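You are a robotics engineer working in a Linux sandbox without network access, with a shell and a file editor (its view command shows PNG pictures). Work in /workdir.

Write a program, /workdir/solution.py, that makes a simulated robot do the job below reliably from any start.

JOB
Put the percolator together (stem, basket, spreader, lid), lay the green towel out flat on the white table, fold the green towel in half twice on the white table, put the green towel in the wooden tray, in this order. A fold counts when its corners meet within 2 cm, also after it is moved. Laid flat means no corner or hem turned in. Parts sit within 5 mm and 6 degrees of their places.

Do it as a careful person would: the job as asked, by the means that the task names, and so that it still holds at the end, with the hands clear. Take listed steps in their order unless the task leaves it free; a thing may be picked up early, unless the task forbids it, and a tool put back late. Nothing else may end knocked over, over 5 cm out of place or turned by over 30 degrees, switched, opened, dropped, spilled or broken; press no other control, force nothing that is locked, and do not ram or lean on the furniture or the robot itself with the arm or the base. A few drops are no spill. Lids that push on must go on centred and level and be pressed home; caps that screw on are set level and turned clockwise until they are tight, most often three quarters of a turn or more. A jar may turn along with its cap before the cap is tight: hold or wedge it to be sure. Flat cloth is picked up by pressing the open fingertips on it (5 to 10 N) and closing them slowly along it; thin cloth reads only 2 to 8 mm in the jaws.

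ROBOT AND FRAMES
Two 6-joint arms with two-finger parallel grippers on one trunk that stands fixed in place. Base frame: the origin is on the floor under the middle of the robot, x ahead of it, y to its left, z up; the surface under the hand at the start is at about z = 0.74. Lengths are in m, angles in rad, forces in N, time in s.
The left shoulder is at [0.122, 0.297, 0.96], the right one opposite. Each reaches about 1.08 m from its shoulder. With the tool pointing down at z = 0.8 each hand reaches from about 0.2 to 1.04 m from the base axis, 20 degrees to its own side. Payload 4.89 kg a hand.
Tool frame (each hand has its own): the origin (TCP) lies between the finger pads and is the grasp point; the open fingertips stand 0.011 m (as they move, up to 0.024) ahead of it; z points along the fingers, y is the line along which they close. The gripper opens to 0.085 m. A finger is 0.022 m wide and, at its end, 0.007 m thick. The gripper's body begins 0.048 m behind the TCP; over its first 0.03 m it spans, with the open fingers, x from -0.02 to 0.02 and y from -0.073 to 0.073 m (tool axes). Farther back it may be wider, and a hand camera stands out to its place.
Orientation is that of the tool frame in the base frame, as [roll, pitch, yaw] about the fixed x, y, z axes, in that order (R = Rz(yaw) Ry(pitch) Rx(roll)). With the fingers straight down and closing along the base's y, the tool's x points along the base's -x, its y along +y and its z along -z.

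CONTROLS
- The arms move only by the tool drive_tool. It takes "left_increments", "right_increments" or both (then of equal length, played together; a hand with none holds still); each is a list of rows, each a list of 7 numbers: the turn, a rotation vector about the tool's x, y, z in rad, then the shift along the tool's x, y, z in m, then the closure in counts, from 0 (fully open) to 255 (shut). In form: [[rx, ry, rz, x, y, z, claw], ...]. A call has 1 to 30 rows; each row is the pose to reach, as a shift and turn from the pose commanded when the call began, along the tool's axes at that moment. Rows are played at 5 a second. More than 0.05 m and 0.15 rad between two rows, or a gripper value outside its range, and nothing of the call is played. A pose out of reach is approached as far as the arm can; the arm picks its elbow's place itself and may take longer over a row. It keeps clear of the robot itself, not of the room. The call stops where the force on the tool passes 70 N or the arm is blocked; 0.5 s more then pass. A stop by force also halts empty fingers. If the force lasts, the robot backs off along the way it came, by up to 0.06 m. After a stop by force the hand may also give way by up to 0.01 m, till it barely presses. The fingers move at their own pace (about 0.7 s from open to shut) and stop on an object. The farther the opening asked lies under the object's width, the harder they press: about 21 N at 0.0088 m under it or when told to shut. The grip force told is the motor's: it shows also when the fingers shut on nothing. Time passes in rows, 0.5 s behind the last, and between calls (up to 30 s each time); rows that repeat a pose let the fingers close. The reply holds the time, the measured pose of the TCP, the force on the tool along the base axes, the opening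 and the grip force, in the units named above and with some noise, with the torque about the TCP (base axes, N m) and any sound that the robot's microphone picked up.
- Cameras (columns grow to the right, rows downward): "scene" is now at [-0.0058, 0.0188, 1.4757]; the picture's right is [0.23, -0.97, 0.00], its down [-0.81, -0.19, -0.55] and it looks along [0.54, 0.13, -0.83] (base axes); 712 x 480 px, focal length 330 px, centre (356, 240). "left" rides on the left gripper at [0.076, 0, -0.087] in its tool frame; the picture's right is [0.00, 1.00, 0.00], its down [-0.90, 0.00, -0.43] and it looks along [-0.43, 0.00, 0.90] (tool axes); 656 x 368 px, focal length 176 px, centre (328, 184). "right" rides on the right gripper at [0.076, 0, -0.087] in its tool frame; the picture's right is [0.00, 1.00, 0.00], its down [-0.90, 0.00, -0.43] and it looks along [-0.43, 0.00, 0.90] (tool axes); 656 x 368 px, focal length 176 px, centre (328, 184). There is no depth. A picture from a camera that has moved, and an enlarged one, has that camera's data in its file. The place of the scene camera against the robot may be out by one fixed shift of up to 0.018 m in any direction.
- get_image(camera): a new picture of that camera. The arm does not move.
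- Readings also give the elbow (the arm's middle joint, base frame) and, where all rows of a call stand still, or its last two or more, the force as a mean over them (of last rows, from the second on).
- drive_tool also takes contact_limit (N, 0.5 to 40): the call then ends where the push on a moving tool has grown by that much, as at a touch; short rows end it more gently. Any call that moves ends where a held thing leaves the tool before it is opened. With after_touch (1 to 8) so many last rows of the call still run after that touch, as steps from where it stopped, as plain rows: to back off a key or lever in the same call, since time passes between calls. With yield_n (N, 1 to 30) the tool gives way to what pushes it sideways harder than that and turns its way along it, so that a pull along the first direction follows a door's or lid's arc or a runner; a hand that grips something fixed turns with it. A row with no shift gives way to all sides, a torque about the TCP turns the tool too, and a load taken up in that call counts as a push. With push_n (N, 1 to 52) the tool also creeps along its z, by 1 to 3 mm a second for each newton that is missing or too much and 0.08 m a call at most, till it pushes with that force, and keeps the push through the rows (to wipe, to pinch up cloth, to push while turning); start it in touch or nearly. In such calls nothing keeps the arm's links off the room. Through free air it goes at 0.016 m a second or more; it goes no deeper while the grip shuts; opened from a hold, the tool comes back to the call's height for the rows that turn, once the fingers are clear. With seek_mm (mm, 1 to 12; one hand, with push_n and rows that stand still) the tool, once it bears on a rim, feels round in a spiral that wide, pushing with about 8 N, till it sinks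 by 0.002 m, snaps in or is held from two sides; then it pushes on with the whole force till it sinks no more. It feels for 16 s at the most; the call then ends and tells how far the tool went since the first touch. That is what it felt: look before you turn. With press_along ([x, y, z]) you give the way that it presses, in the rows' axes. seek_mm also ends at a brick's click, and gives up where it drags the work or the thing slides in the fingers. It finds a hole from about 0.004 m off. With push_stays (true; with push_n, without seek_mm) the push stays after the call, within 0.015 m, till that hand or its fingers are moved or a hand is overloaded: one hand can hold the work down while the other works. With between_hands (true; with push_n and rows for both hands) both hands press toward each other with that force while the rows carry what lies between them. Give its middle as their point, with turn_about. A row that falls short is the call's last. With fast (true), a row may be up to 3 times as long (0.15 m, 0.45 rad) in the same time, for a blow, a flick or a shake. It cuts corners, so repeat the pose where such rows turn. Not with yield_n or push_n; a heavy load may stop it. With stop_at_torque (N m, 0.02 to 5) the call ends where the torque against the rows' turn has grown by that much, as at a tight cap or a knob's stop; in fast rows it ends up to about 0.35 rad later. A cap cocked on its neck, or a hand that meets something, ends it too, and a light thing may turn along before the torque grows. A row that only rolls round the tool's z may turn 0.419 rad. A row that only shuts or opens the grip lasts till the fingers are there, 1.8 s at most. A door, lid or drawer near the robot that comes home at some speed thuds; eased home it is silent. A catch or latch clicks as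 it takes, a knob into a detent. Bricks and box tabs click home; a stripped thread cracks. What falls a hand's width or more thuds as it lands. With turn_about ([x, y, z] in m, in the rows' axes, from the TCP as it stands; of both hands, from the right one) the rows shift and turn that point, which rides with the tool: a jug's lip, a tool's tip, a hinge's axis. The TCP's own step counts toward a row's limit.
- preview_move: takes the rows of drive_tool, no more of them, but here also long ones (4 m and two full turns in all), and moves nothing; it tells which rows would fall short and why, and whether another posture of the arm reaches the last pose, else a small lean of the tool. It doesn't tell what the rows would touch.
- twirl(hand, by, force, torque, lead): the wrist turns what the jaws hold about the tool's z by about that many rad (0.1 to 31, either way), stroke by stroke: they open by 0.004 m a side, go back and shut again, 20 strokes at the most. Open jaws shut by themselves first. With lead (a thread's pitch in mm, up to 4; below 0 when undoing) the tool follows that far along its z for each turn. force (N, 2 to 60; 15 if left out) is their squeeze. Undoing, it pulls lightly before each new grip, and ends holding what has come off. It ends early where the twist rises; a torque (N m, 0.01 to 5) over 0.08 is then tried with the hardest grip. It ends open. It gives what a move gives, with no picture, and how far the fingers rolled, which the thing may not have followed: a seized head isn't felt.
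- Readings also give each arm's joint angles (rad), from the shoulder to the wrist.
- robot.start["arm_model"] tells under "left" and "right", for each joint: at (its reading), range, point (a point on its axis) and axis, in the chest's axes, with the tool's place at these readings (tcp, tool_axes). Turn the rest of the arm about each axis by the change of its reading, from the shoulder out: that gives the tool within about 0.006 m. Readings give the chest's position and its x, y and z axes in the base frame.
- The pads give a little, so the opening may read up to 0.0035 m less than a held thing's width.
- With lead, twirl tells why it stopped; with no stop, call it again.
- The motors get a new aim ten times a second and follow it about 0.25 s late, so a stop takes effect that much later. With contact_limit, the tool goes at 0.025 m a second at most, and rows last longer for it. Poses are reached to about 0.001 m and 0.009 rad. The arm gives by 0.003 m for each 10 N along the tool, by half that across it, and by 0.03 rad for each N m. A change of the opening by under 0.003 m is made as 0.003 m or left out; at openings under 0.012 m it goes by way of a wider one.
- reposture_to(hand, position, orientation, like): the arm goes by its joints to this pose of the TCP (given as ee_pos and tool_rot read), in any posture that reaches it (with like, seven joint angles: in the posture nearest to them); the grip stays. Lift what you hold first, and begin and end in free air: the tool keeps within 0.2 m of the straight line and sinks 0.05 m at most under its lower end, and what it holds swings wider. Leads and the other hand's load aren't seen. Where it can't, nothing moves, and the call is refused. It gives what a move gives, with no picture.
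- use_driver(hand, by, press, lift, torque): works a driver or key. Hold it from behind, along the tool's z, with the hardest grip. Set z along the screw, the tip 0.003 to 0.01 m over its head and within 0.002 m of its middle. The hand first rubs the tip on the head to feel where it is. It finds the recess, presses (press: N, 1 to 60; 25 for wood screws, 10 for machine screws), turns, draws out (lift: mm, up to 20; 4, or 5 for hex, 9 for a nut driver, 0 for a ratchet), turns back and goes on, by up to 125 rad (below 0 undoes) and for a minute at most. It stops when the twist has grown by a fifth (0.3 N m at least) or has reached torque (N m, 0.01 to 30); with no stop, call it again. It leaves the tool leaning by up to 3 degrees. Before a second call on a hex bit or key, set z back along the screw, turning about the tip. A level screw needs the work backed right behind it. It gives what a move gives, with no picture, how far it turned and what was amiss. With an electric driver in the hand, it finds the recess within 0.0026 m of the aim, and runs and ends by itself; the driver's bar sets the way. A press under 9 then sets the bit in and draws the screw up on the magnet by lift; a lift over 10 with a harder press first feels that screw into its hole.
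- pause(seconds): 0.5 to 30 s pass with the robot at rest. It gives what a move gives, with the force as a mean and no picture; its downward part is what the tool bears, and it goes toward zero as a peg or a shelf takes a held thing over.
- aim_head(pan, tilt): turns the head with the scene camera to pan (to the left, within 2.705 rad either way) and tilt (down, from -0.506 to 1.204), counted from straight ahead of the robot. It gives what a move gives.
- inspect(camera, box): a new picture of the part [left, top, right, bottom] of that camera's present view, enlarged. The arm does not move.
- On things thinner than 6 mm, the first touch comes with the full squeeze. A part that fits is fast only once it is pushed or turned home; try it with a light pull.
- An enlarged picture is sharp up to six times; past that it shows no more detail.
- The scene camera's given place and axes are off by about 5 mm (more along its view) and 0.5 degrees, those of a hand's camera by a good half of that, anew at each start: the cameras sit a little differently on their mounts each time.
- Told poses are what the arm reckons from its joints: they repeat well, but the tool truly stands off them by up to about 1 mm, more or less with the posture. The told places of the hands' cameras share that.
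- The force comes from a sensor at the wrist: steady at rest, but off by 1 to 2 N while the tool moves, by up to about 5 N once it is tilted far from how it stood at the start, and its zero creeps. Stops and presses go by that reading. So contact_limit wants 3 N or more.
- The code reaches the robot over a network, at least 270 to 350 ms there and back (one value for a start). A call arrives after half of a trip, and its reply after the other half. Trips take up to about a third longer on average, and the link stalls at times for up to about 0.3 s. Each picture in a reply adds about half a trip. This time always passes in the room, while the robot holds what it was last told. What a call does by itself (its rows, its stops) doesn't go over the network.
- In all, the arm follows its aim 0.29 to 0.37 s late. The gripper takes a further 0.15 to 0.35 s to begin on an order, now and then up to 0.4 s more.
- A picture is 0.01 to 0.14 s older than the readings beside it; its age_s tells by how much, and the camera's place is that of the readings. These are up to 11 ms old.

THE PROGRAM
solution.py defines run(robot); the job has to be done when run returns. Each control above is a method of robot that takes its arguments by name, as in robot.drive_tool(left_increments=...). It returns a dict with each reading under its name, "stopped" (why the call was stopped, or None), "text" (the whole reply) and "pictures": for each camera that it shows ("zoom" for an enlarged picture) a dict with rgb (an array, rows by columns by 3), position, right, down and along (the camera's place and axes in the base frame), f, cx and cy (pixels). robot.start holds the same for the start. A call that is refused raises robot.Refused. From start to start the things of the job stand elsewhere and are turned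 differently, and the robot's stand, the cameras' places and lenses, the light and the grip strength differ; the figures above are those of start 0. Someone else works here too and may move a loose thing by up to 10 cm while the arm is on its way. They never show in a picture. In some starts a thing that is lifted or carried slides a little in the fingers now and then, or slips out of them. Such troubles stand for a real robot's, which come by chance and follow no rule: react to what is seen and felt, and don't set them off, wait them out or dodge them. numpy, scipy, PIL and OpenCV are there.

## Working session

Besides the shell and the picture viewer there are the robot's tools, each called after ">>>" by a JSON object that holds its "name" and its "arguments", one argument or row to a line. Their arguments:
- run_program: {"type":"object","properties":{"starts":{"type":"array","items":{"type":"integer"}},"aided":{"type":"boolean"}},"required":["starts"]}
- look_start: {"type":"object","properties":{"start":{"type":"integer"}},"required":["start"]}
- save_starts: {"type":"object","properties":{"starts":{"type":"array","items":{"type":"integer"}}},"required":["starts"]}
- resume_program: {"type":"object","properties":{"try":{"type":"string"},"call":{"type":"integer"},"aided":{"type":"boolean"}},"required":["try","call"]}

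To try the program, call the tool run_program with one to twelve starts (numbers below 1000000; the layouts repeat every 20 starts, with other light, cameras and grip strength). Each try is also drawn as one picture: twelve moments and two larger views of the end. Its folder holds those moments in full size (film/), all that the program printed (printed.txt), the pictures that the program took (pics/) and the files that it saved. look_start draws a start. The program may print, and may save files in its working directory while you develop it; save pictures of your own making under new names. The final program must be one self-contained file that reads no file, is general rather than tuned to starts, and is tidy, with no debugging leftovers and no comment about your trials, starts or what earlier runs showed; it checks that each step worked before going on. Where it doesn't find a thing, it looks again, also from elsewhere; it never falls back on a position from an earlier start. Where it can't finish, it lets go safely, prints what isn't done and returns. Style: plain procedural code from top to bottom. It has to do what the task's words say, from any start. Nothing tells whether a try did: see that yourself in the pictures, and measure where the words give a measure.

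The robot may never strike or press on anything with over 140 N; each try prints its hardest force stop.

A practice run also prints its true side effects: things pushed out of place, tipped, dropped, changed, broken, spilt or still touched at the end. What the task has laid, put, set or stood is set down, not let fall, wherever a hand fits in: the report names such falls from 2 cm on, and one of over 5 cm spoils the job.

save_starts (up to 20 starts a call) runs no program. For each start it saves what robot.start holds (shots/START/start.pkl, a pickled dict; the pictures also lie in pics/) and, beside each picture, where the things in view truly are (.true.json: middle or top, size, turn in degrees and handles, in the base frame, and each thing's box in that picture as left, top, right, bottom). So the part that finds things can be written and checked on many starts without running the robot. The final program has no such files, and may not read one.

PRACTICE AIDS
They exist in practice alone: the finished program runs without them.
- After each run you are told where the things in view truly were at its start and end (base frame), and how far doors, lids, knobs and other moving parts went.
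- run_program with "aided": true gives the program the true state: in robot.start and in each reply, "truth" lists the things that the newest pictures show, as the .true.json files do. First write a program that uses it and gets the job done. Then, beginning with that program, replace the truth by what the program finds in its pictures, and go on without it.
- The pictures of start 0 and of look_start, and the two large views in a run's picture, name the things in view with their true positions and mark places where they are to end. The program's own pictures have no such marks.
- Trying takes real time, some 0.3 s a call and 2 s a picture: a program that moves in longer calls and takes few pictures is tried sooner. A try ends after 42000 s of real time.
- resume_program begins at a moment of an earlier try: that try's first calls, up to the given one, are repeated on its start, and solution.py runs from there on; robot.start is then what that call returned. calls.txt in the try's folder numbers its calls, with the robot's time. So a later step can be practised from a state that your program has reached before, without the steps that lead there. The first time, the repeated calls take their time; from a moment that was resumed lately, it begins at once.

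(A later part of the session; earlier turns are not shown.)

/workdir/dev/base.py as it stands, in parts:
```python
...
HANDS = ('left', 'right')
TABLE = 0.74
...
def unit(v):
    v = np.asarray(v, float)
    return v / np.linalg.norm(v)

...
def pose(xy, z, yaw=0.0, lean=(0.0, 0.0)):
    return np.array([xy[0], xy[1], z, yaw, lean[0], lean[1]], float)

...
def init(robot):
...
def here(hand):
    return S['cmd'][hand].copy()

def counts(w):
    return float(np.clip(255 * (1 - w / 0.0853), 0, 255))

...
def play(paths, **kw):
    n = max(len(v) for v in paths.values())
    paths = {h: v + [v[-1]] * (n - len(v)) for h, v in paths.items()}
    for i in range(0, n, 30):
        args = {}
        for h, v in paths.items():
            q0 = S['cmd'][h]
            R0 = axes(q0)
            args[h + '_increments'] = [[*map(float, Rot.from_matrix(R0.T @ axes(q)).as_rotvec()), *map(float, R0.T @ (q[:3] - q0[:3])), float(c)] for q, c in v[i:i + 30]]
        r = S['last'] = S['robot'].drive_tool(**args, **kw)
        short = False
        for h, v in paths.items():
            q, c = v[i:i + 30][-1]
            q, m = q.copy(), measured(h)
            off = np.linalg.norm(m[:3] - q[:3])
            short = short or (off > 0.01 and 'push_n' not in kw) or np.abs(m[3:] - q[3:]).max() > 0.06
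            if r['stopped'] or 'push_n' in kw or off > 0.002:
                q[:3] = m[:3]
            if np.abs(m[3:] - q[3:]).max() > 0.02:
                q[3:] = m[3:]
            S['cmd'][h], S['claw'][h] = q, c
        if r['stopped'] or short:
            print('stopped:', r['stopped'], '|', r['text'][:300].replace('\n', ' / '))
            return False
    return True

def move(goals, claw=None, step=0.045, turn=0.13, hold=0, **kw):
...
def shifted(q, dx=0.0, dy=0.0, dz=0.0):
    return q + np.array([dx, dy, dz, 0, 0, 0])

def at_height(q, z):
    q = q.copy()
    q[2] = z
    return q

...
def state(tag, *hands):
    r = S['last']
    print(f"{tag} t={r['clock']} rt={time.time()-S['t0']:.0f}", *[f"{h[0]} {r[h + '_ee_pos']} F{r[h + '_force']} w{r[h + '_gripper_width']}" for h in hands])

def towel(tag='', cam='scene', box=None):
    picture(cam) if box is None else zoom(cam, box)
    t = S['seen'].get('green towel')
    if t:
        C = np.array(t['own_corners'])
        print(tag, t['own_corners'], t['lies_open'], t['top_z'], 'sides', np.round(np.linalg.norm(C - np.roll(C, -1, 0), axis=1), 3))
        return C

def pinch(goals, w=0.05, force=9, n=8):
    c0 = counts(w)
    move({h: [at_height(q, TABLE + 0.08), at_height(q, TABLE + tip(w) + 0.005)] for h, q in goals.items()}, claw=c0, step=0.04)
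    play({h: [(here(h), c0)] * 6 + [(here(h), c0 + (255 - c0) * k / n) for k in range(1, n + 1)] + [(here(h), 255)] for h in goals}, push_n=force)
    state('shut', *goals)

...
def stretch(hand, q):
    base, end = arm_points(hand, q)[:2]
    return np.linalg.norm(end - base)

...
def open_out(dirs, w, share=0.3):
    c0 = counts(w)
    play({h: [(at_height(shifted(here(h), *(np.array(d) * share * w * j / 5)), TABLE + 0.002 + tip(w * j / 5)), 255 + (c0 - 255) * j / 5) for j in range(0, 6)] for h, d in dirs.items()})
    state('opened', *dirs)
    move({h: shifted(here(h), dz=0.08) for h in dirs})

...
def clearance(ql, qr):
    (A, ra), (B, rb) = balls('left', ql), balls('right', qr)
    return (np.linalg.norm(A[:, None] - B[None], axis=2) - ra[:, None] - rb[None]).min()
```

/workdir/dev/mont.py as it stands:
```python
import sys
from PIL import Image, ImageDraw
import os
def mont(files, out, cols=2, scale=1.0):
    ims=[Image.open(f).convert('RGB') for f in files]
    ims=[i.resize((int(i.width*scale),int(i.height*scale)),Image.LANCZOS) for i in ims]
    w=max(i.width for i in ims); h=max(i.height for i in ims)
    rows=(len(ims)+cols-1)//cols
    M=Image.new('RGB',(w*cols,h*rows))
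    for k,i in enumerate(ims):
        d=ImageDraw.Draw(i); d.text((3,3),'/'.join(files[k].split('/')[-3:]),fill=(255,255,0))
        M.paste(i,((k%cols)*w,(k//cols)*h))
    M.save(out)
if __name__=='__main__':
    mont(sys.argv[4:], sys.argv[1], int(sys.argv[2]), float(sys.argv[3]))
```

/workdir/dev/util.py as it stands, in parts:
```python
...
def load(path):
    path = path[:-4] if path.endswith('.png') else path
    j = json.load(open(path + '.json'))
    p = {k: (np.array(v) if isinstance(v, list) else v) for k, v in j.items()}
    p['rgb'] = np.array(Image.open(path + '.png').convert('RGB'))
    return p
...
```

>>> {"name": "resume_program", "arguments": {
  "try": "runs/028_start0",
  "call": 97,
  "aided": true
}}

```text
start 0: the program ran to its end; ended at 268 s after 11 calls; force stops 0; side effects: none; picture: runs/029_start0/film.png
truly, at the start (base frame, m): pump stem middle [0.611, 0.65, 0.811], turned 152.0 degrees; coffee basket middle [0.445, 0.648, 0.769], turned 88.0 degrees; spreader disc middle [0.333, 0.6, 0.757], turned -102.0 degrees; percolator lid middle [0.339, 0.403, 0.765], turned -118.0 degrees; green towel middle [0.541, 0.255, 0.757], its own corners [[0.518, 0.381, 0.741], [0.453, 0.284, 0.741], [0.621, 0.194, 0.741], [0.587, 0.373, 0.741]], 31% lying open; white table top [0.675, 0.145, 0.74], turned -90.0 degrees; linen tray top [0.554, -0.25, 0.745], turned -73.0 degrees; percolator pot middle [0.546, 0.485, 0.814], turned -90.0 degrees; draining board middle [0.475, 0.545, 0.744], turned -90.0 degrees; wooden tray middle [0.554, -0.25, 0.754], turned -73.0 degrees
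truly, at the end (base frame, m): pump stem middle [0.611, 0.65, 0.811], turned 152.0 degrees; coffee basket middle [0.445, 0.648, 0.769], turned 88.0 degrees; percolator lid middle [0.339, 0.403, 0.765], turned -118.0 degrees; green towel middle [0.493, 0.059, 0.745], its own corners [[0.605, 0.152, 0.741], [0.598, 0.098, 0.742], [0.586, 0.118, 0.741], [0.598, 0.127, 0.745]], 28% lying open; white table top [0.675, 0.145, 0.74], turned -90.0 degrees; linen tray top [0.554, -0.25, 0.745], turned -73.0 degrees; percolator pot middle [0.546, 0.485, 0.814], turned -90.0 degrees; draining board middle [0.475, 0.545, 0.744], turned -90.0 degrees; wooden tray middle [0.554, -0.25, 0.754], turned -73.0 degrees
hang t=255.2 rt=24 r [0.6344, 0.0765, 1.0003] F[-0.3, -0.2, -0.1] w0.0041
hang [[0.628, 0.153, 0.792], [0.635, 0.109, 0.784], [0.619, 0.125, 0.786], [0.663, 0.142, 0.804]] 0.08 1.009 sides [0.045 0.023 0.05  0.039]
   gaps [0.045 0.03  0.039 0.023 0.048 0.05 ]
hang [[0.633, 0.153, 0.792], [0.639, 0.109, 0.784], [0.623, 0.125, 0.786], [0.667, 0.141, 0.804]] 0.08 1.009 sides [0.045 0.023 0.05  0.038]
laid [[0.598, 0.155, 0.741], [0.591, 0.101, 0.742], [0.58, 0.12, 0.741], [0.592, 0.131, 0.745]] 0.26 0.784 sides [0.054 0.022 0.017 0.025]
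   gaps [0.054 0.039 0.025 0.022 0.03  0.017]
opened t=263.2 rt=68 r [0.3947, 0.087, 0.7661] F[1.0, 0.1, 5.7] w0.0351
end [[0.605, 0.152, 0.741], [0.598, 0.098, 0.742], [0.586, 0.118, 0.741], [0.598, 0.127, 0.745]] 0.28 0.769 sides [0.054 0.023 0.016 0.026]
   gaps [0.054 0.039 0.026 0.023 0.029 0.016]
```

```bash
cd /workdir && python3 dev/mont.py tmp/a.png 2 0.9 $(ls runs/029_start0/pics/*.png | tail -4)
```

```text
(no output)
```

View /workdir/tmp/a.png

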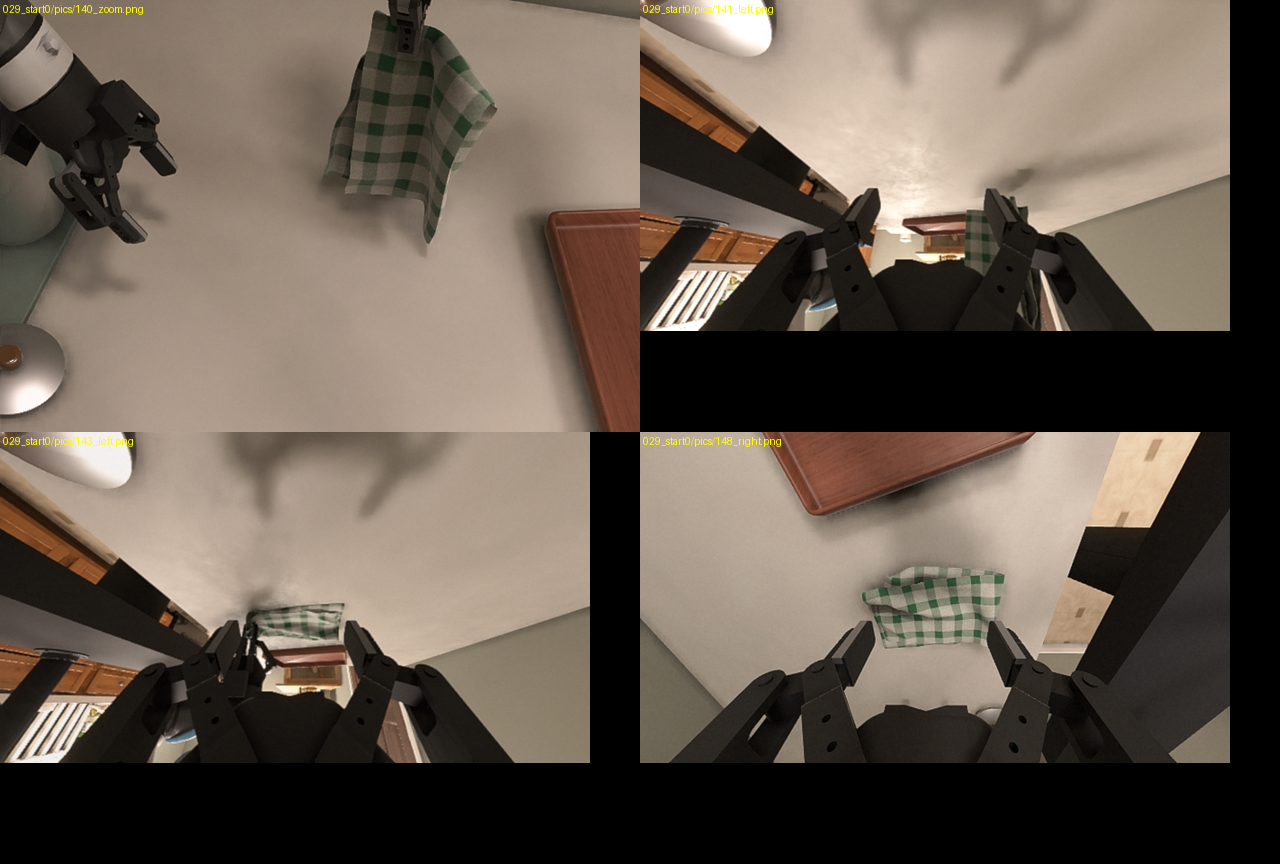

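```bash
cd /workdir && python3 - <<'EOF'
import json,glob,numpy as np
for s in range(20):
    f=sorted(glob.glob(f'shots/{s}/pics/*scene.true.json'))[0]
    t=json.load(open(f)); t=t['things'] if isinstance(t,dict) else t
    d={o['name']:o for o in t}
    if s==0: print(list(d), d['wooden tray'], d['green towel'])
    T=d['white table']; W=d['wooden tray']
    c=np.array((W.get('centre') or W.get('middle'))[:2]); a=np.radians(W['yaw']+90)
    u=np.array([np.cos(a),np.sin(a)]); v=np.array([-u[1],u[0]])
    L=c-0.11*u+0.06*v; R=c+0.06*u+0.06*v
    tc=T.get('centre') or T.get('top')
    print(s, 'table',tc[:2],'tray',c,round(np.degrees(a)),'left %.2f right %.2f'%(np.linalg.norm(L-[0.06,0.42]),np.linalg.norm(R-[0.06,-0.42])), 'pot', d.get('percolator pot',{}).get('centre'))
EOF
```

```text
['pump stem', 'coffee basket', 'spreader disc', 'percolator lid', 'green towel', 'white table', 'linen tray', 'percolator pot', 'draining board', 'wooden tray'] {'name': 'wooden tray', 'centre': [0.554, -0.25, 0.754], 'size': [0.225, 0.3, 0.028], 'yaw': -73.0, 'tilt': 0, 'foot_top_z': [0.74, 0.768], 'box': [448, 191, 567, 292]} {'name': 'green towel', 'centre': [0.541, 0.255, 0.757], 'corners': [[0.47, 0.199, 0.747], [0.626, 0.121, 0.742], [0.654, 0.305, 0.742], [0.508, 0.391, 0.745]], 'top_z': 0.806, 'own_corners': [[0.518, 0.381, 0.741], [0.453, 0.284, 0.741], [0.621, 0.194, 0.741], [0.587, 0.373, 0.741]], 'lies_open': 0.31, 'box': [269, 173, 371, 236]}
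0 table [0.675, 0.145] tray [ 0.554 -0.25 ] 17 left 0.74 right 0.59 pot [0.546, 0.485, 0.814]
1 table [0.675, -0.005] tray [ 0.532 -0.443] 0 left 0.88 right 0.53 pot [0.546, 0.335, 0.814]Traceback (most recent call last):
  File "<stdin>", line 7, in <module>
KeyError: 'wooden tray'
```

```bash
cd /workdir && cat > dev/layouts.py <<'EOF'
import json,glob,numpy as np
def things(s):
    d={}
    for f in sorted(glob.glob(f'/workdir/shots/{s}/pics/*.true.json')):
        t=json.load(open(f)); t=t['things'] if isinstance(t,dict) else t
        d.update({o['name']:o for o in t})
    return d
if __name__=='__main__':
  for s in range(20):
    d=things(s)
    T=d['white table']; W=d.get('wooden tray') or d.get('linen tray')
    tc=T.get('centre') or T.get('top')
    if W is None: print(s,tc,'no tray seen'); continue
    c=np.array((W.get('centre') or W.get('top'))[:2]); a=np.radians(W['yaw']+90)
    u=np.array([np.cos(a),np.sin(a)]); v=np.array([-u[1],u[0]])
    L=c-0.11*u+0.06*v; R=c+0.06*u+0.06*v
    print(s, 'table',tc[:2],'tray',c,round(np.degrees(a)),'left %.2f right %.2f'%(np.linalg.norm(L-[0.06,0.42]),np.linalg.norm(R-[0.06,-0.42])), 'pot', d.get('percolator pot',{}).get('centre'), 'towel', d.get('green towel',{}).get('centre'))
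EOF
python3 dev/layouts.py
```

```text
0 table [0.675, 0.145] tray [ 0.554 -0.25 ] 17 left 0.74 right 0.59 pot [0.546, 0.485, 0.814] towel [0.541, 0.255, 0.757]
1 table [0.675, -0.005] tray [ 0.532 -0.443] 0 left 0.88 right 0.53 pot [0.546, 0.335, 0.814] towel [0.541, 0.105, 0.757]
2 table [0.675, 0.095] tray [ 0.498 -0.316] 6 left 0.76 right 0.52 pot [0.546, 0.435, 0.814] towel [0.541, 0.205, 0.757]
3 table [0.775, 0.195] tray [ 0.643 -0.222] -26 left 0.74 right 0.70 pot [0.646, 0.535, 0.814] towel [0.641, 0.305, 0.757]
4 table [0.775, 0.045] tray [ 0.597 -0.373] 11 left 0.86 right 0.60 pot [0.646, 0.385, 0.814] towel [0.641, 0.155, 0.757]
5 table [0.725, 0.095] tray [ 0.601 -0.329] 8 left 0.82 right 0.61 pot [0.596, 0.435, 0.814] towel [0.591, 0.205, 0.757]
6 table [0.725, 0.145] tray [ 0.528 -0.253] -25 left 0.69 right 0.58 pot [0.595, 0.485, 0.814] towel [0.591, 0.255, 0.757]
7 table [0.675, 0.145] tray [ 0.503 -0.29 ] 7 left 0.74 right 0.53 pot [0.546, 0.485, 0.814] towel [0.541, 0.255, 0.757]
8 table [0.825, 0.195] tray [ 0.609 -0.187] 11 left 0.71 right 0.67 pot [0.696, 0.535, 0.814] towel [0.691, 0.305, 0.757]
9 table [0.775, 0.045] tray [ 0.638 -0.388] -1 left 0.88 right 0.65 pot [0.646, 0.385, 0.814] towel [0.641, 0.155, 0.757]
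10 table [0.775, 0.095] tray [ 0.68  -0.302] -24 left 0.83 right 0.71 pot [0.646, 0.435, 0.814] towel [0.641, 0.205, 0.757]
11 table [0.625, 0.045] tray [ 0.472 -0.373] -15 left 0.78 right 0.49 pot [0.496, 0.385, 0.814] towel [0.491, 0.155, 0.757]
12 table [0.675, 0.045] tray [ 0.484 -0.352] -7 left 0.77 right 0.51 pot [0.545, 0.385, 0.814] towel [0.541, 0.155, 0.757]
13 table [0.725, 0.145] tray [ 0.586 -0.297] 12 left 0.79 right 0.60 pot [0.595, 0.485, 0.814] towel [0.591, 0.255, 0.757]
14 table [0.725, -0.005] tray [ 0.588 -0.411] 13 left 0.90 right 0.58 pot [0.596, 0.335, 0.814] towel [0.591, 0.105, 0.757]
15 table [0.725, 0.045] tray [ 0.596 -0.358] 26 left 0.87 right 0.58 pot [0.596, 0.385, 0.814] towel [0.591, 0.155, 0.757]
16 table [0.725, 0.095] tray [ 0.625 -0.33 ] -11 left 0.82 right 0.65 pot [0.596, 0.435, 0.814] towel [0.591, 0.205, 0.757]
17 table [0.725, 0.095] tray [ 0.61  -0.348] 21 left 0.86 right 0.60 pot [0.596, 0.435, 0.814] towel [0.591, 0.205, 0.757]
18 table [0.725, -0.005] tray [ 0.627 -0.396] 15 left 0.90 right 0.62 pot [0.596, 0.335, 0.814] towel [0.591, 0.105, 0.757]
19 table [0.725, -0.005] tray [ 0.577 -0.395] -12 left 0.85 right 0.59 pot [0.596, 0.335, 0.814] towel [0.591, 0.105, 0.757]
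```

```bash
cd /workdir && cat >> dev/base.py <<'EOF'

def perp(v):
    return np.array([-v[1], v[0]])

def heading(a):
    return np.array([math.cos(a), math.sin(a)])

def gaps(C):
    print('   gaps', np.round([np.linalg.norm(C[i] - C[j]) for i, j in [(0, 1), (0, 2), (0, 3), (1, 2), (1, 3), (2, 3)]], 3))

def pair(c, z, ang, d, lean=0.0, out=0.0):
    """ang: direction from the right hand to the left one. The jaws close across that line, the cameras stand outside."""
    u = heading(ang)
    n = perp(u)
    return {'left': pose(c + u * d / 2, z, ang - math.pi, lean * n - out * u), 'right': pose(c - u * d / 2, z, ang, lean * n + out * u)}

def lay(keys, **kw):
    print('   clearance', np.round([clearance(k['left'], k['right']) for k in keys], 3), 'stretch', np.round(max(stretch(h, k[h]) for k in keys for h in HANDS), 3))
    return move({h: [k[h] for k in keys] for h in keys[0]}, **kw)
EOF
cat > dev/t13.py <<'EOF'
def run(robot):
    init(robot)
    C = towel('start', 'left')[:, :2]
    q = pose(C[1] + [0.014, 0.014], 0.85, 0.8)
    move({'right': q}, claw=counts(0.01))
    move({'right': at_height(q, TABLE + 0.024 + 0.0005)}, step=0.03, hold=2)
    move({'right': q})
    C = towel('pressed', 'right')[:, :2]
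    v = unit(C[3] + C[2] - C[0] - C[1])
    ang, c, d = math.atan2(v[1], v[0]), C.mean(0), 0.225
    lay([pair(c, 0.86, ang, d)])
    pinch(pair(c, 0.86, ang, d), w=0.045, force=7, n=6)
    towel('pinched', 'left')
    lay([pair(c, 0.88, ang, d), pair(c, 1.0, ang, d)], step=0.03, hold=2)
    state('hang', *HANDS)
    towel('hang', 'scene', [260, 110, 460, 280])
    c2, a2 = np.array([0.56, 0.2]), math.pi
    lay([pair(c + (c2 - c) * t, 1.0, ang + (a2 - ang) * t, d) for t in (0.25, 0.5, 0.75, 1)], step=0.03, turn=0.1, hold=3)
    towel('turned', 'scene', [260, 110, 460, 280])
    n = perp(heading(a2))
    lay([pair(c2 + n * s, z, a2, d) for s, z in [(0.015, 0.965), (0.14, 0.83), (0.20, 0.785), (0.24, 0.772)]], step=0.025, hold=1)
    gaps(towel('laid', 'scene', [260, 130, 460, 300]))
    open_out({h: n for h in HANDS}, 0.03)
    move({'left': pose((0.45, 0.3), 1.0, -math.pi / 2)})
    move({'right': pose((0.56, 0.0), 0.95, math.pi / 2)}, claw=0)
    gaps(towel('end', 'right'))
    robot.pause(seconds=0.5)
EOF
cat dev/base.py dev/t13.py > solution.py
```

```text
(no output)
```

>>> {"name": "resume_program", "arguments": {
  "try": "runs/021_start0",
  "call": 57,
  "aided": true
}}

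```text
start 0: the program ran to its end; ended at 207 s after 21 calls; force stops 0; side effects: none; picture: runs/030_start0/film.png
truly, at the start (base frame, m): pump stem middle [0.611, 0.65, 0.811], turned 152.0 degrees; coffee basket middle [0.445, 0.648, 0.769], turned 88.0 degrees; spreader disc middle [0.333, 0.6, 0.757], turned -102.0 degrees; percolator lid middle [0.339, 0.403, 0.765], turned -118.0 degrees; green towel middle [0.541, 0.255, 0.757], its own corners [[0.518, 0.381, 0.741], [0.453, 0.284, 0.741], [0.621, 0.194, 0.741], [0.587, 0.373, 0.741]], 31% lying open; white table top [0.675, 0.145, 0.74], turned -90.0 degrees; linen tray top [0.554, -0.25, 0.745], turned -73.0 degrees; percolator pot middle [0.546, 0.485, 0.814], turned -90.0 degrees; draining board middle [0.475, 0.545, 0.744], turned -90.0 degrees; wooden tray middle [0.554, -0.25, 0.754], turned -73.0 degrees
truly, at the end (base frame, m): pump stem middle [0.611, 0.65, 0.811], turned 152.0 degrees; coffee basket middle [0.445, 0.648, 0.769], turned 88.0 degrees; spreader disc middle [0.333, 0.6, 0.757], turned -102.0 degrees; percolator lid middle [0.339, 0.403, 0.765], turned -118.0 degrees; green towel middle [0.558, 0.061, 0.743], its own corners [[0.701, 0.167, 0.763], [0.683, 0.146, 0.741], [0.411, 0.165, 0.741], [0.421, 0.166, 0.741]], 50% lying open; white table top [0.675, 0.145, 0.74], turned -90.0 degrees; linen tray top [0.554, -0.25, 0.745], turned -73.0 degrees; percolator pot middle [0.546, 0.485, 0.814], turned -90.0 degrees; wooden tray middle [0.554, -0.25, 0.754], turned -73.0 degrees; draining board middle [0.475, 0.545, 0.744], turned -90.0 degrees
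start [[0.751, -0.057, 0.747], [0.315, -0.036, 0.773], [0.314, 0.247, 0.741], [0.754, 0.227, 0.741]] 0.97 0.773 sides [0.437 0.285 0.44  0.284]
pressed [[0.751, -0.057, 0.747], [0.305, -0.043, 0.745], [0.314, 0.247, 0.741], [0.754, 0.227, 0.741]] 0.98 0.751 sides [0.446 0.29  0.44  0.284]
   clearance [0.135] stretch 0.522
shut t=180.0 rt=23 l [0.5351, 0.205, 0.7657] F[0.4, -0.1, 4.6] w0.0024 r [0.5297, -0.0185, 0.7653] F[-0.7, -0.8, 7.5] w0.0024
pinched [[0.736, -0.056, 0.747], [0.323, -0.042, 0.745], [0.331, 0.248, 0.741], [0.735, 0.228, 0.741]] 0.9 0.76 sides [0.413 0.29  0.404 0.284]
   clearance [0.135 0.135] stretch 0.576
hang t=183.5 rt=36 l [0.5323, 0.2065, 0.9969] F[-0.1, 0.3, -0.8] w0.0024 r [0.5279, -0.0182, 0.9978] F[-0.3, -0.3, 0.1] w0.0024
hang [[0.551, -0.047, 0.764], [0.508, -0.044, 0.767], [0.536, 0.243, 0.762], [0.553, 0.231, 0.769]] 0.06 0.989 sides [0.043 0.288 0.022 0.278]
   clearance [0.135 0.128 0.098 0.067] stretch 0.812
turned [[0.698, 0.223, 0.766], [0.698, 0.177, 0.769], [0.411, 0.199, 0.765], [0.421, 0.219, 0.772]] 0.07 0.991 sides [0.046 0.288 0.023 0.277]
   clearance [0.065 0.055 0.05  0.047] stretch 0.79
laid [[0.702, 0.167, 0.762], [0.683, 0.146, 0.741], [0.411, 0.165, 0.741], [0.421, 0.167, 0.741]] 0.48 0.764 sides [0.035 0.273 0.01  0.282]
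   gaps [0.035 0.292 0.282 0.273 0.263 0.01 ]
opened t=196.2 rt=91 l [0.4483, -0.0487, 0.7664] F[0.4, 0.5, 0.0] w0.0304 r [0.6736, -0.0494, 0.7656] F[-0.3, 0.4, 1.2] w0.0304
end [[0.701, 0.167, 0.763], [0.683, 0.146, 0.741], [0.411, 0.165, 0.741], [0.421, 0.166, 0.741]] 0.5 0.763 sides [0.035 0.273 0.01  0.281]
   gaps [0.035 0.291 0.281 0.273 0.263 0.01 ]
```

```bash
cd /workdir && tail -22 runs/030_start0/calls.txt | tr '\n' ';'; python3 dev/mont.py tmp/a.png 2 0.9 $(ls runs/030_start0/pics/*.png | tail -4)
```

```text
57 164.5 s drive_tool;58 164.8 s get_image;59 167.9 s drive_tool;60 169.9 s drive_tool;61 171.3 s drive_tool;62 171.7 s get_image;63 174.1 s drive_tool;64 175.7 s drive_tool;65 180.0 s drive_tool;66 180.4 s get_image;67 183.5 s drive_tool;68 183.9 s inspect;69 188.9 s drive_tool;70 189.2 s inspect;71 193.5 s drive_tool;72 193.9 s inspect;73 196.2 s drive_tool;74 197.6 s drive_tool;75 201.1 s drive_tool;76 204.9 s drive_tool;77 205.2 s get_image;78 206.7 s pause;
```

View /workdir/tmp/a.png

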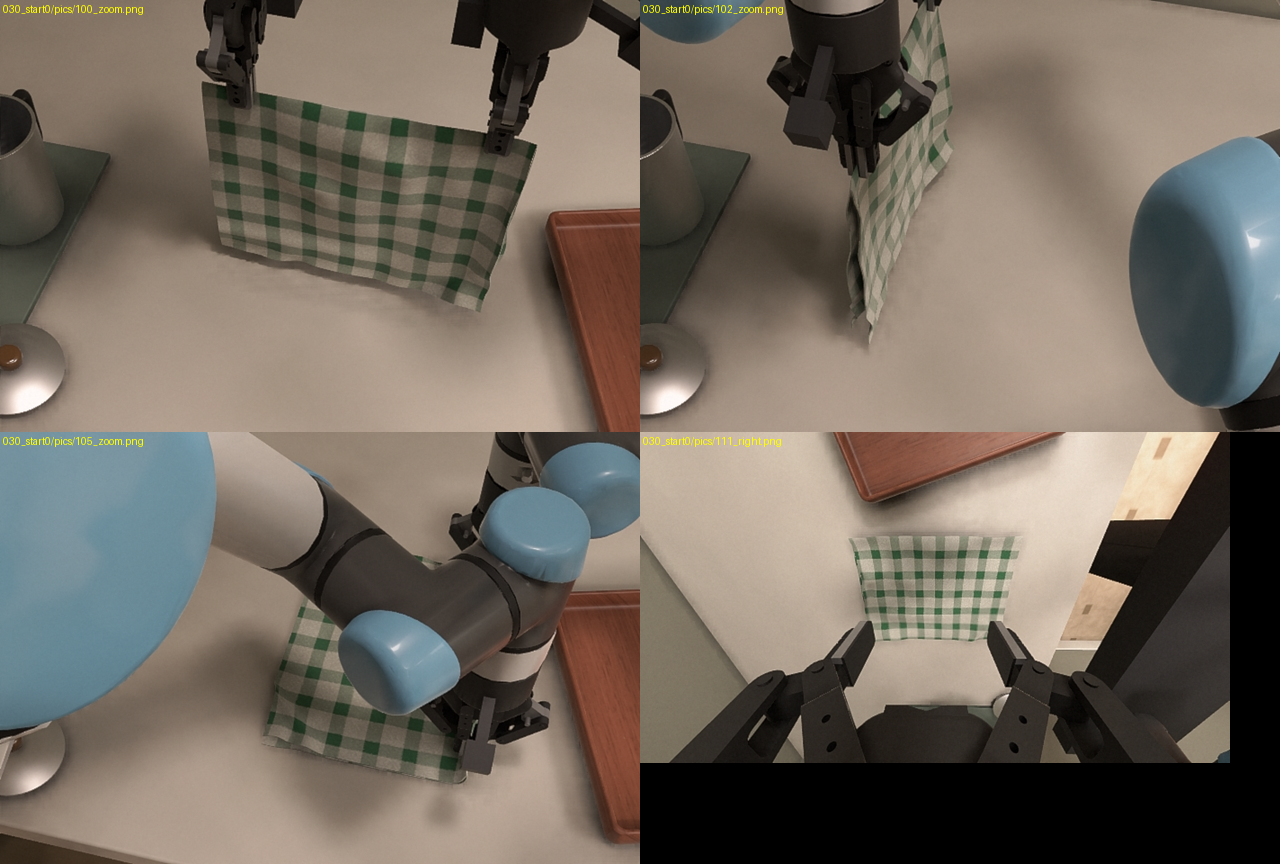

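```bash
cd /workdir && cat > dev/t14.py <<'EOF'
def run(robot):
    init(robot)
    c2, a2, d = np.array([0.55, 0.29]), math.pi, 0.225
    lay([pair(c2, 0.99, a2, d, 0.0)], step=0.03, hold=2)
    n = perp(heading(a2))
    lay([pair(c2 + n * s, z, a2, d) for s, z in [(0.02, 0.972), (0.08, 0.955), (0.14, 0.925)]], step=0.02)
    gaps(towel('brush', 'scene', [260, 130, 460, 300]))
    lay([pair(c2 + n * s, z, a2, d) for s, z in [(0.22, 0.86), (0.29, 0.80), (0.33, 0.772)]], step=0.03, hold=1)
    gaps(towel('laid', 'scene', [260, 130, 460, 300]))
    open_out({h: n for h in HANDS}, 0.03)
    move({'left': pose((0.45, 0.3), 1.0, -math.pi / 2)})
    move({'right': pose((0.56, 0.03), 0.95, math.pi / 2)}, claw=0)
    gaps(towel('end', 'right'))
    robot.pause(seconds=0.5)
EOF
cat dev/base.py dev/t14.py > solution.py
```

```text
(no output)
```

>>> {"name": "resume_program", "arguments": {
  "try": "runs/030_start0",
  "call": 69,
  "aided": true
}}

```text
start 0: the program ran to its end; ended at 209 s after 11 calls; force stops 0; side effects: none; picture: runs/031_start0/film.png
truly, at the start (base frame, m): pump stem middle [0.611, 0.65, 0.811], turned 152.0 degrees; coffee basket middle [0.445, 0.648, 0.769], turned 88.0 degrees; spreader disc middle [0.333, 0.6, 0.757], turned -102.0 degrees; percolator lid middle [0.339, 0.403, 0.765], turned -118.0 degrees; green towel middle [0.541, 0.255, 0.757], its own corners [[0.518, 0.381, 0.741], [0.453, 0.284, 0.741], [0.621, 0.194, 0.741], [0.587, 0.373, 0.741]], 31% lying open; white table top [0.675, 0.145, 0.74], turned -90.0 degrees; linen tray top [0.554, -0.25, 0.745], turned -73.0 degrees; percolator pot middle [0.546, 0.485, 0.814], turned -90.0 degrees; draining board middle [0.475, 0.545, 0.744], turned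 -90.0 degrees; wooden tray middle [0.554, -0.25, 0.754], turned -73.0 degrees
truly, at the end (base frame, m): pump stem middle [0.611, 0.65, 0.811], turned 152.0 degrees; coffee basket middle [0.445, 0.648, 0.769], turned 88.0 degrees; spreader disc middle [0.333, 0.6, 0.757], turned -102.0 degrees; percolator lid middle [0.339, 0.403, 0.765], turned -118.0 degrees; green towel middle [0.549, 0.061, 0.743], its own corners [[0.692, 0.172, 0.747], [0.695, 0.168, 0.741], [0.401, 0.166, 0.741], [0.41, 0.167, 0.741]], 50% lying open; white table top [0.675, 0.145, 0.74], turned -90.0 degrees; linen tray top [0.554, -0.25, 0.745], turned -73.0 degrees; percolator pot middle [0.546, 0.485, 0.814], turned -90.0 degrees; wooden tray middle [0.554, -0.25, 0.754], turned -73.0 degrees; draining board middle [0.475, 0.545, 0.744], turned -90.0 degrees
   clearance [0.074] stretch 0.866
stopped: None | clock: 190.0 / left_ee_pos: [0.4451, 0.2225, 0.9973] / left_tool_rot: [-3.14, 0.005, 3.138] / left_force: [0.4, 0.2, -0.5] / left_wrist_torque: [-0.01, 0.04, -0.01] / left_gripper_width: 0.0024 / left_grip_force: 16.0 / left_joint angles: [0.159, -0.129, 0.0, 2.073, 1.948, 1.571, 0.155] / left_elbow: [0.005, 0.422,
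   clearance [0.073 0.068 0.063] stretch 0.846
stopped: None | clock: 191.3 / left_ee_pos: [0.4433, 0.2346, 0.9909] / left_tool_rot: [-3.14, 0.005, 3.138] / left_force: [-0.3, 0.3, 0.0] / left_wrist_torque: [-0.04, -0.08, 0.03] / left_gripper_width: 0.0024 / left_grip_force: 15.7 / left_joint angles: [0.131, -0.141, 0.0, 2.1, 1.963, 1.571, 0.127] / left_elbow: [-0.0001, 0.421,
brush [[0.697, 0.242, 0.76], [0.696, 0.199, 0.763], [0.408, 0.229, 0.756], [0.419, 0.247, 0.762]] 0.07 0.985 sides [0.043 0.29  0.022 0.278]
   gaps [0.043 0.289 0.278 0.29  0.281 0.022]
   clearance [0.056 0.05  0.047] stretch 0.68
laid [[0.693, 0.172, 0.747], [0.695, 0.169, 0.741], [0.401, 0.166, 0.741], [0.41, 0.167, 0.741]] 0.48 0.764 sides [0.007 0.294 0.009 0.283]
   gaps [0.007 0.292 0.283 0.294 0.285 0.009]
opened t=198.5 rt=45 l [0.4374, -0.0497, 0.7665] F[0.1, 0.5, 0.4] w0.0304 r [0.6661, -0.048, 0.7663] F[-0.1, 0.3, 0.4] w0.0304
end [[0.692, 0.172, 0.747], [0.695, 0.168, 0.741], [0.401, 0.166, 0.741], [0.41, 0.167, 0.741]] 0.5 0.754 sides [0.008 0.294 0.009 0.282]
   gaps [0.008 0.291 0.282 0.294 0.285 0.009]
```

```bash
cd /workdir && tail -1 runs/031_start0/calls.txt; python3 - <<'EOF'
s=open('dev/base.py').read()
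s=s.replace("""print('stopped:', r['stopped'], '|', r['text'][:300].replace('\\n', ' / '))""","""print('stopped:', (r['stopped'] or 'short ' + r['text'][-150:].replace('\\n', ' / '))[:160])""")
open('dev/base.py','w').write(s)
EOF
cat > dev/t15.py <<'EOF'
def run(robot):
    init(robot)
    C = towel('start', 'right')[:, :2]
    u = unit(C[0] + C[1] - C[2] - C[3])
    v = perp(u)
    ang, c, d = math.atan2(v[1], v[0]), C.mean(0) - 0.11 * v, 0.16
    move({'right': pair(c, 0.86, ang, d)['right']})
    move({'left': pair(c, 0.86, ang, d)['left']})
    pinch(pair(c, 0.86, ang, d), w=0.07, force=8, n=9)
    towel('pinched', 'left')
    lay([pair(c, 0.82, ang, d), pair(c + 0.03 * u, 0.88, ang, d), pair(c + 0.08 * u, 0.92, ang, d)], step=0.03, hold=2)
    state('hang', *HANDS)
    gaps(towel('hang', 'scene', [260, 110, 460, 280]))
    lay([pair(c + 0.08 * u - s * u, z, ang, d) for s, z in [(0.02, 0.89), (0.07, 0.865), (0.13, 0.82), (0.18, 0.785), (0.20, 0.776)]], step=0.03, hold=1)
    gaps(towel('laid', 'scene', [260, 130, 460, 300]))
    move({h: here(h) for h in HANDS}, claw=counts(0.03), hold=2)
    move({h: [shifted(here(h), *(-0.02 * u), 0.03), shifted(here(h), *(-0.02 * u), 0.1)] for h in HANDS}, step=0.02)
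    move({'left': pose((0.45, 0.3), 0.86, -math.pi / 2, (0, -0.4))}, claw=0)
    move({'right': pose((0.5, 0.0), 0.9, math.pi / 2)}, claw=0)
    gaps(towel('end', 'right'))
    towel('end', 'left', [228, 120, 428, 232])
    robot.pause(seconds=0.5)
EOF
cat dev/base.py dev/t15.py > solution.py
```

```text
80 209.0 s pause
```

>>> {"name": "resume_program", "arguments": {
  "try": "runs/031_start0",
  "call": 80,
  "aided": true
}}

```text
start 0: the program ran to its end; ended at 245 s after 17 calls; force stops 0; side effects: none; picture: runs/032_start0/film.png
truly, at the start (base frame, m): pump stem middle [0.611, 0.65, 0.811], turned 152.0 degrees; coffee basket middle [0.445, 0.648, 0.769], turned 88.0 degrees; spreader disc middle [0.333, 0.6, 0.757], turned -102.0 degrees; percolator lid middle [0.339, 0.403, 0.765], turned -118.0 degrees; green towel middle [0.541, 0.255, 0.757], its own corners [[0.518, 0.381, 0.741], [0.453, 0.284, 0.741], [0.621, 0.194, 0.741], [0.587, 0.373, 0.741]], 31% lying open; white table top [0.675, 0.145, 0.74], turned -90.0 degrees; linen tray top [0.554, -0.25, 0.745], turned -73.0 degrees; percolator pot middle [0.546, 0.485, 0.814], turned -90.0 degrees; draining board middle [0.475, 0.545, 0.744], turned -90.0 degrees; wooden tray middle [0.554, -0.25, 0.754], turned -73.0 degrees
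truly, at the end (base frame, m): coffee basket middle [0.445, 0.648, 0.769], turned 88.0 degrees; spreader disc middle [0.333, 0.6, 0.757], turned -102.0 degrees; percolator lid middle [0.339, 0.403, 0.765], turned -118.0 degrees; green towel middle [0.474, 0.059, 0.745], its own corners [[0.548, 0.169, 0.747], [0.549, 0.165, 0.741], [0.542, 0.166, 0.741], [0.527, 0.166, 0.741]], 26% lying open; white table top [0.675, 0.145, 0.74], turned -90.0 degrees; linen tray top [0.554, -0.25, 0.745], turned -73.0 degrees; percolator pot middle [0.546, 0.485, 0.814], turned -90.0 degrees; draining board middle [0.475, 0.545, 0.744], turned -90.0 degrees; wooden tray middle [0.554, -0.25, 0.754], turned -73.0 degrees
start [[0.692, 0.172, 0.747], [0.695, 0.168, 0.741], [0.401, 0.166, 0.741], [0.41, 0.167, 0.741]] 0.5 0.754 sides [0.008 0.294 0.009 0.282]
shut t=225.6 rt=57 l [0.5505, 0.1371, 0.7665] F[-1.2, 0.3, 8.1] w0.0071 r [0.5513, -0.0206, 0.7659] F[-1.9, -0.9, 8.8] w0.0043
pinched [[0.662, 0.173, 0.748], [0.665, 0.169, 0.741], [0.432, 0.166, 0.741], [0.442, 0.167, 0.742]] 0.39 0.771 sides [0.009 0.233 0.01  0.22 ]
   clearance [0.07 0.07 0.07] stretch 0.619
hang t=229.1 rt=74 l [0.6299, 0.1398, 0.9171] F[-0.1, -1.8, -0.5] w0.0048 r [0.6321, -0.0218, 0.9159] F[-0.4, 1.6, 0.3] w0.0041
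hang [[0.653, 0.17, 0.779], [0.621, 0.162, 0.774], [0.617, 0.167, 0.773], [0.608, 0.164, 0.782]] 0.07 0.921 sides [0.033 0.006 0.013 0.045]
   gaps [0.033 0.037 0.045 0.006 0.015 0.013]
   clearance [0.07 0.07 0.07 0.07 0.07] stretch 0.594
laid [[0.548, 0.169, 0.747], [0.548, 0.165, 0.741], [0.542, 0.166, 0.741], [0.526, 0.166, 0.741]] 0.22 0.781 sides [0.007 0.006 0.016 0.023]
   gaps [0.007 0.009 0.023 0.006 0.022 0.016]
end [[0.548, 0.169, 0.747], [0.549, 0.165, 0.741], [0.542, 0.166, 0.741], [0.527, 0.166, 0.741]] 0.26 0.757 sides [0.007 0.007 0.015 0.022]
   gaps [0.007 0.009 0.022 0.007 0.022 0.015]
end [[0.548, 0.169, 0.747], [0.549, 0.165, 0.741], [0.542, 0.166, 0.741], [0.527, 0.166, 0.741]] 0.26 0.757 sides [0.007 0.007 0.015 0.022]
```

```bash
cd /workdir && python3 dev/mont.py tmp/a.png 2 0.9 $(ls runs/032_start0/pics/*.png | tail -5 | sed 3d)
```

```text
(no output)
```

View /workdir/tmp/a.png

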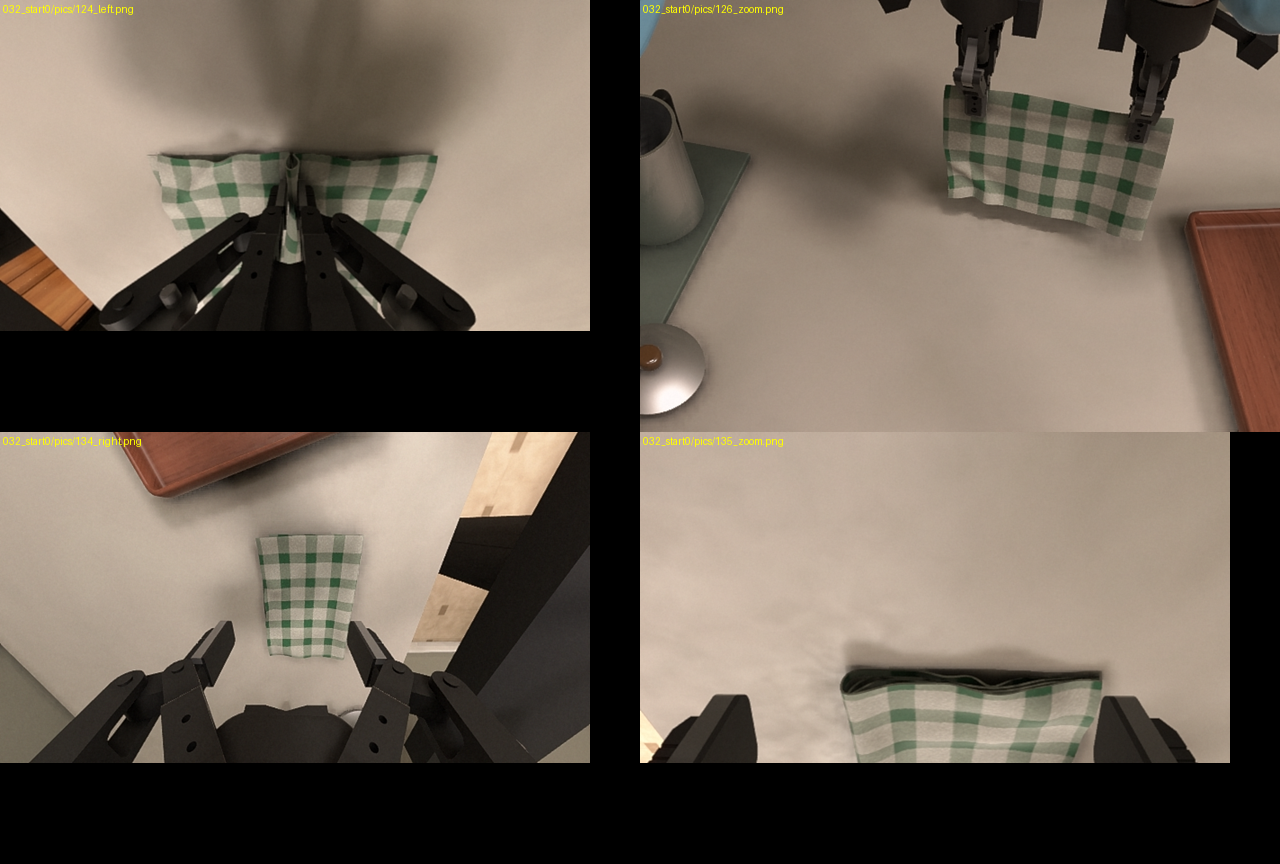

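```bash
cd /workdir && tail -1 runs/032_start0/calls.txt; cat > dev/t16.py <<'EOF'
def run(robot):
    init(robot)
    h = 'right'
    u = np.array([1.0, 0.0])
    spine = np.array([0.402, 0.057])
    w = 0.07
    move({'left': pose((0.42, 0.3), 0.80, -math.pi / 2, (0, -0.55))})
    q = pose(spine + 0.024 * u, 0.86, math.pi / 2, (0.06, 0))
    move({h: q})
    pinch({h: q}, w=w, force=8, n=9)
    gaps(towel('pinched', 'left', [228, 120, 428, 232]))
    P = here(h)
    move({h: shifted(P, dz=0.04)}, step=0.02)
    state('up', h)
    towel('up', 'left', [228, 120, 428, 232])
    move({h: [pose((0.47, 0.057), 0.88, math.pi / 2), pose((0.5, 0.057), 0.93, math.pi / 2)]}, step=0.03, hold=1)
    gaps(towel('hang', 'scene', [260, 110, 460, 280]))
    t, a = np.array([0.554, -0.25]), math.radians(17)
    n = -perp(heading(a))
    move({h: [pose(t + n * s, z, math.pi + a) for s, z in [(-0.2, 0.92), (-0.13, 0.88), (-0.05, 0.84), (0.02, 0.805), (0.062, 0.784)]]}, step=0.03, hold=1)
    gaps(towel('laid', 'scene', [400, 160, 600, 300]))
    move({h: here(h)}, claw=counts(0.025), hold=2)
    move({h: shifted(here(h), dz=0.12)}, step=0.02)
    move({h: pose(t, 0.92, 0)}, claw=0)
    gaps(towel('end', 'right'))
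    robot.pause(seconds=0.5)
EOF
cat dev/base.py dev/t16.py > solution.py
```

```text
97 244.6 s pause
```

>>> {"name": "resume_program", "arguments": {
  "try": "runs/032_start0",
  "call": 97,
  "aided": true
}}

```text
start 0: the program ran to its end; ended at 279 s after 16 calls; force stops 0; side effects: none; picture: runs/033_start0/film.png
truly, at the start (base frame, m): pump stem middle [0.611, 0.65, 0.811], turned 152.0 degrees; coffee basket middle [0.445, 0.648, 0.769], turned 88.0 degrees; spreader disc middle [0.333, 0.6, 0.757], turned -102.0 degrees; percolator lid middle [0.339, 0.403, 0.765], turned -118.0 degrees; green towel middle [0.541, 0.255, 0.757], its own corners [[0.518, 0.381, 0.741], [0.453, 0.284, 0.741], [0.621, 0.194, 0.741], [0.587, 0.373, 0.741]], 31% lying open; white table top [0.675, 0.145, 0.74], turned -90.0 degrees; linen tray top [0.554, -0.25, 0.745], turned -73.0 degrees; percolator pot middle [0.546, 0.485, 0.814], turned -90.0 degrees; draining board middle [0.475, 0.545, 0.744], turned -90.0 degrees; wooden tray middle [0.554, -0.25, 0.754], turned -73.0 degrees
truly, at the end (base frame, m): coffee basket middle [0.445, 0.648, 0.769], turned 88.0 degrees; percolator lid middle [0.339, 0.403, 0.765], turned -118.0 degrees; green towel middle [0.524, -0.106, 0.767], its own corners [[0.415, -0.065, 0.741], [0.442, -0.081, 0.741], [0.438, -0.088, 0.742], [0.463, -0.122, 0.741]], 19% lying open; white table top [0.675, 0.145, 0.74], turned -90.0 degrees; linen tray top [0.554, -0.25, 0.745], turned -73.0 degrees; wooden tray middle [0.554, -0.25, 0.754], turned -73.0 degrees; percolator pot middle [0.546, 0.485, 0.814], turned -90.0 degrees; draining board middle [0.475, 0.545, 0.744], turned -90.0 degrees
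shut t=256.3 rt=39 r [0.4259, 0.0578, 0.7662] F[-2.0, -0.9, 10.0] w0.0155
pinched [[0.524, 0.168, 0.747], [0.525, 0.163, 0.741], [0.521, 0.166, 0.741], [0.506, 0.167, 0.741]] 0.22 0.772 sides [0.008 0.005 0.015 0.019]
   gaps [0.008 0.007 0.019 0.005 0.019 0.015]
up t=258.3 rt=51 r [0.4259, 0.0567, 0.8023] F[0.1, -0.1, -0.3] w0.0155
up [[0.511, 0.169, 0.746], [0.512, 0.165, 0.741], [0.508, 0.168, 0.741], [0.492, 0.167, 0.741]] 0.21 0.808 sides [0.006 0.005 0.016 0.02 ]
hang [[0.541, 0.16, 0.818], [0.525, 0.146, 0.811], [0.523, 0.147, 0.811], [0.496, 0.139, 0.804]] 0.11 0.936 sides [0.022 0.002 0.029 0.052]
   gaps [0.022 0.023 0.052 0.002 0.031 0.029]
stopped: short z of: [6.109, 0.0] / chest position: [0.0001, 0.0, 0.9599] / chest axes: [[1.0, 0.0, 0.0], [0.0, 1.0, 0.0], [0.0, 0.0, 1.0]] / head pan, tilt: [0.23, 0.98
laid [[0.435, -0.077, 0.762], [0.445, -0.089, 0.75], [0.445, -0.091, 0.744], [0.462, -0.122, 0.741]] 0.12 0.902 sides [0.02  0.006 0.035 0.057]
   gaps [0.02  0.025 0.057 0.006 0.038 0.035]
end [[0.415, -0.065, 0.741], [0.442, -0.081, 0.741], [0.438, -0.088, 0.742], [0.463, -0.122, 0.741]] 0.19 0.807 sides [0.031 0.008 0.042 0.075]
   gaps [0.031 0.033 0.075 0.008 0.046 0.042]
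```

```bash
cd /workdir && tail -17 runs/033_start0/calls.txt | tr '\n' ';'; python3 dev/mont.py tmp/a.png 2 0.9 $(ls runs/033_start0/pics/*.png | tail -5 | head -4)
```

```text
97 244.6 s pause;98 246.1 s drive_tool;99 247.6 s drive_tool;100 249.2 s drive_tool;101 256.3 s drive_tool;102 256.7 s inspect;103 258.3 s drive_tool;104 258.7 s inspect;105 261.1 s drive_tool;106 261.4 s inspect;107 266.2 s drive_tool;108 266.5 s inspect;109 268.8 s drive_tool;110 271.0 s drive_tool;111 277.4 s drive_tool;112 277.8 s get_image;113 279.2 s pause;
```

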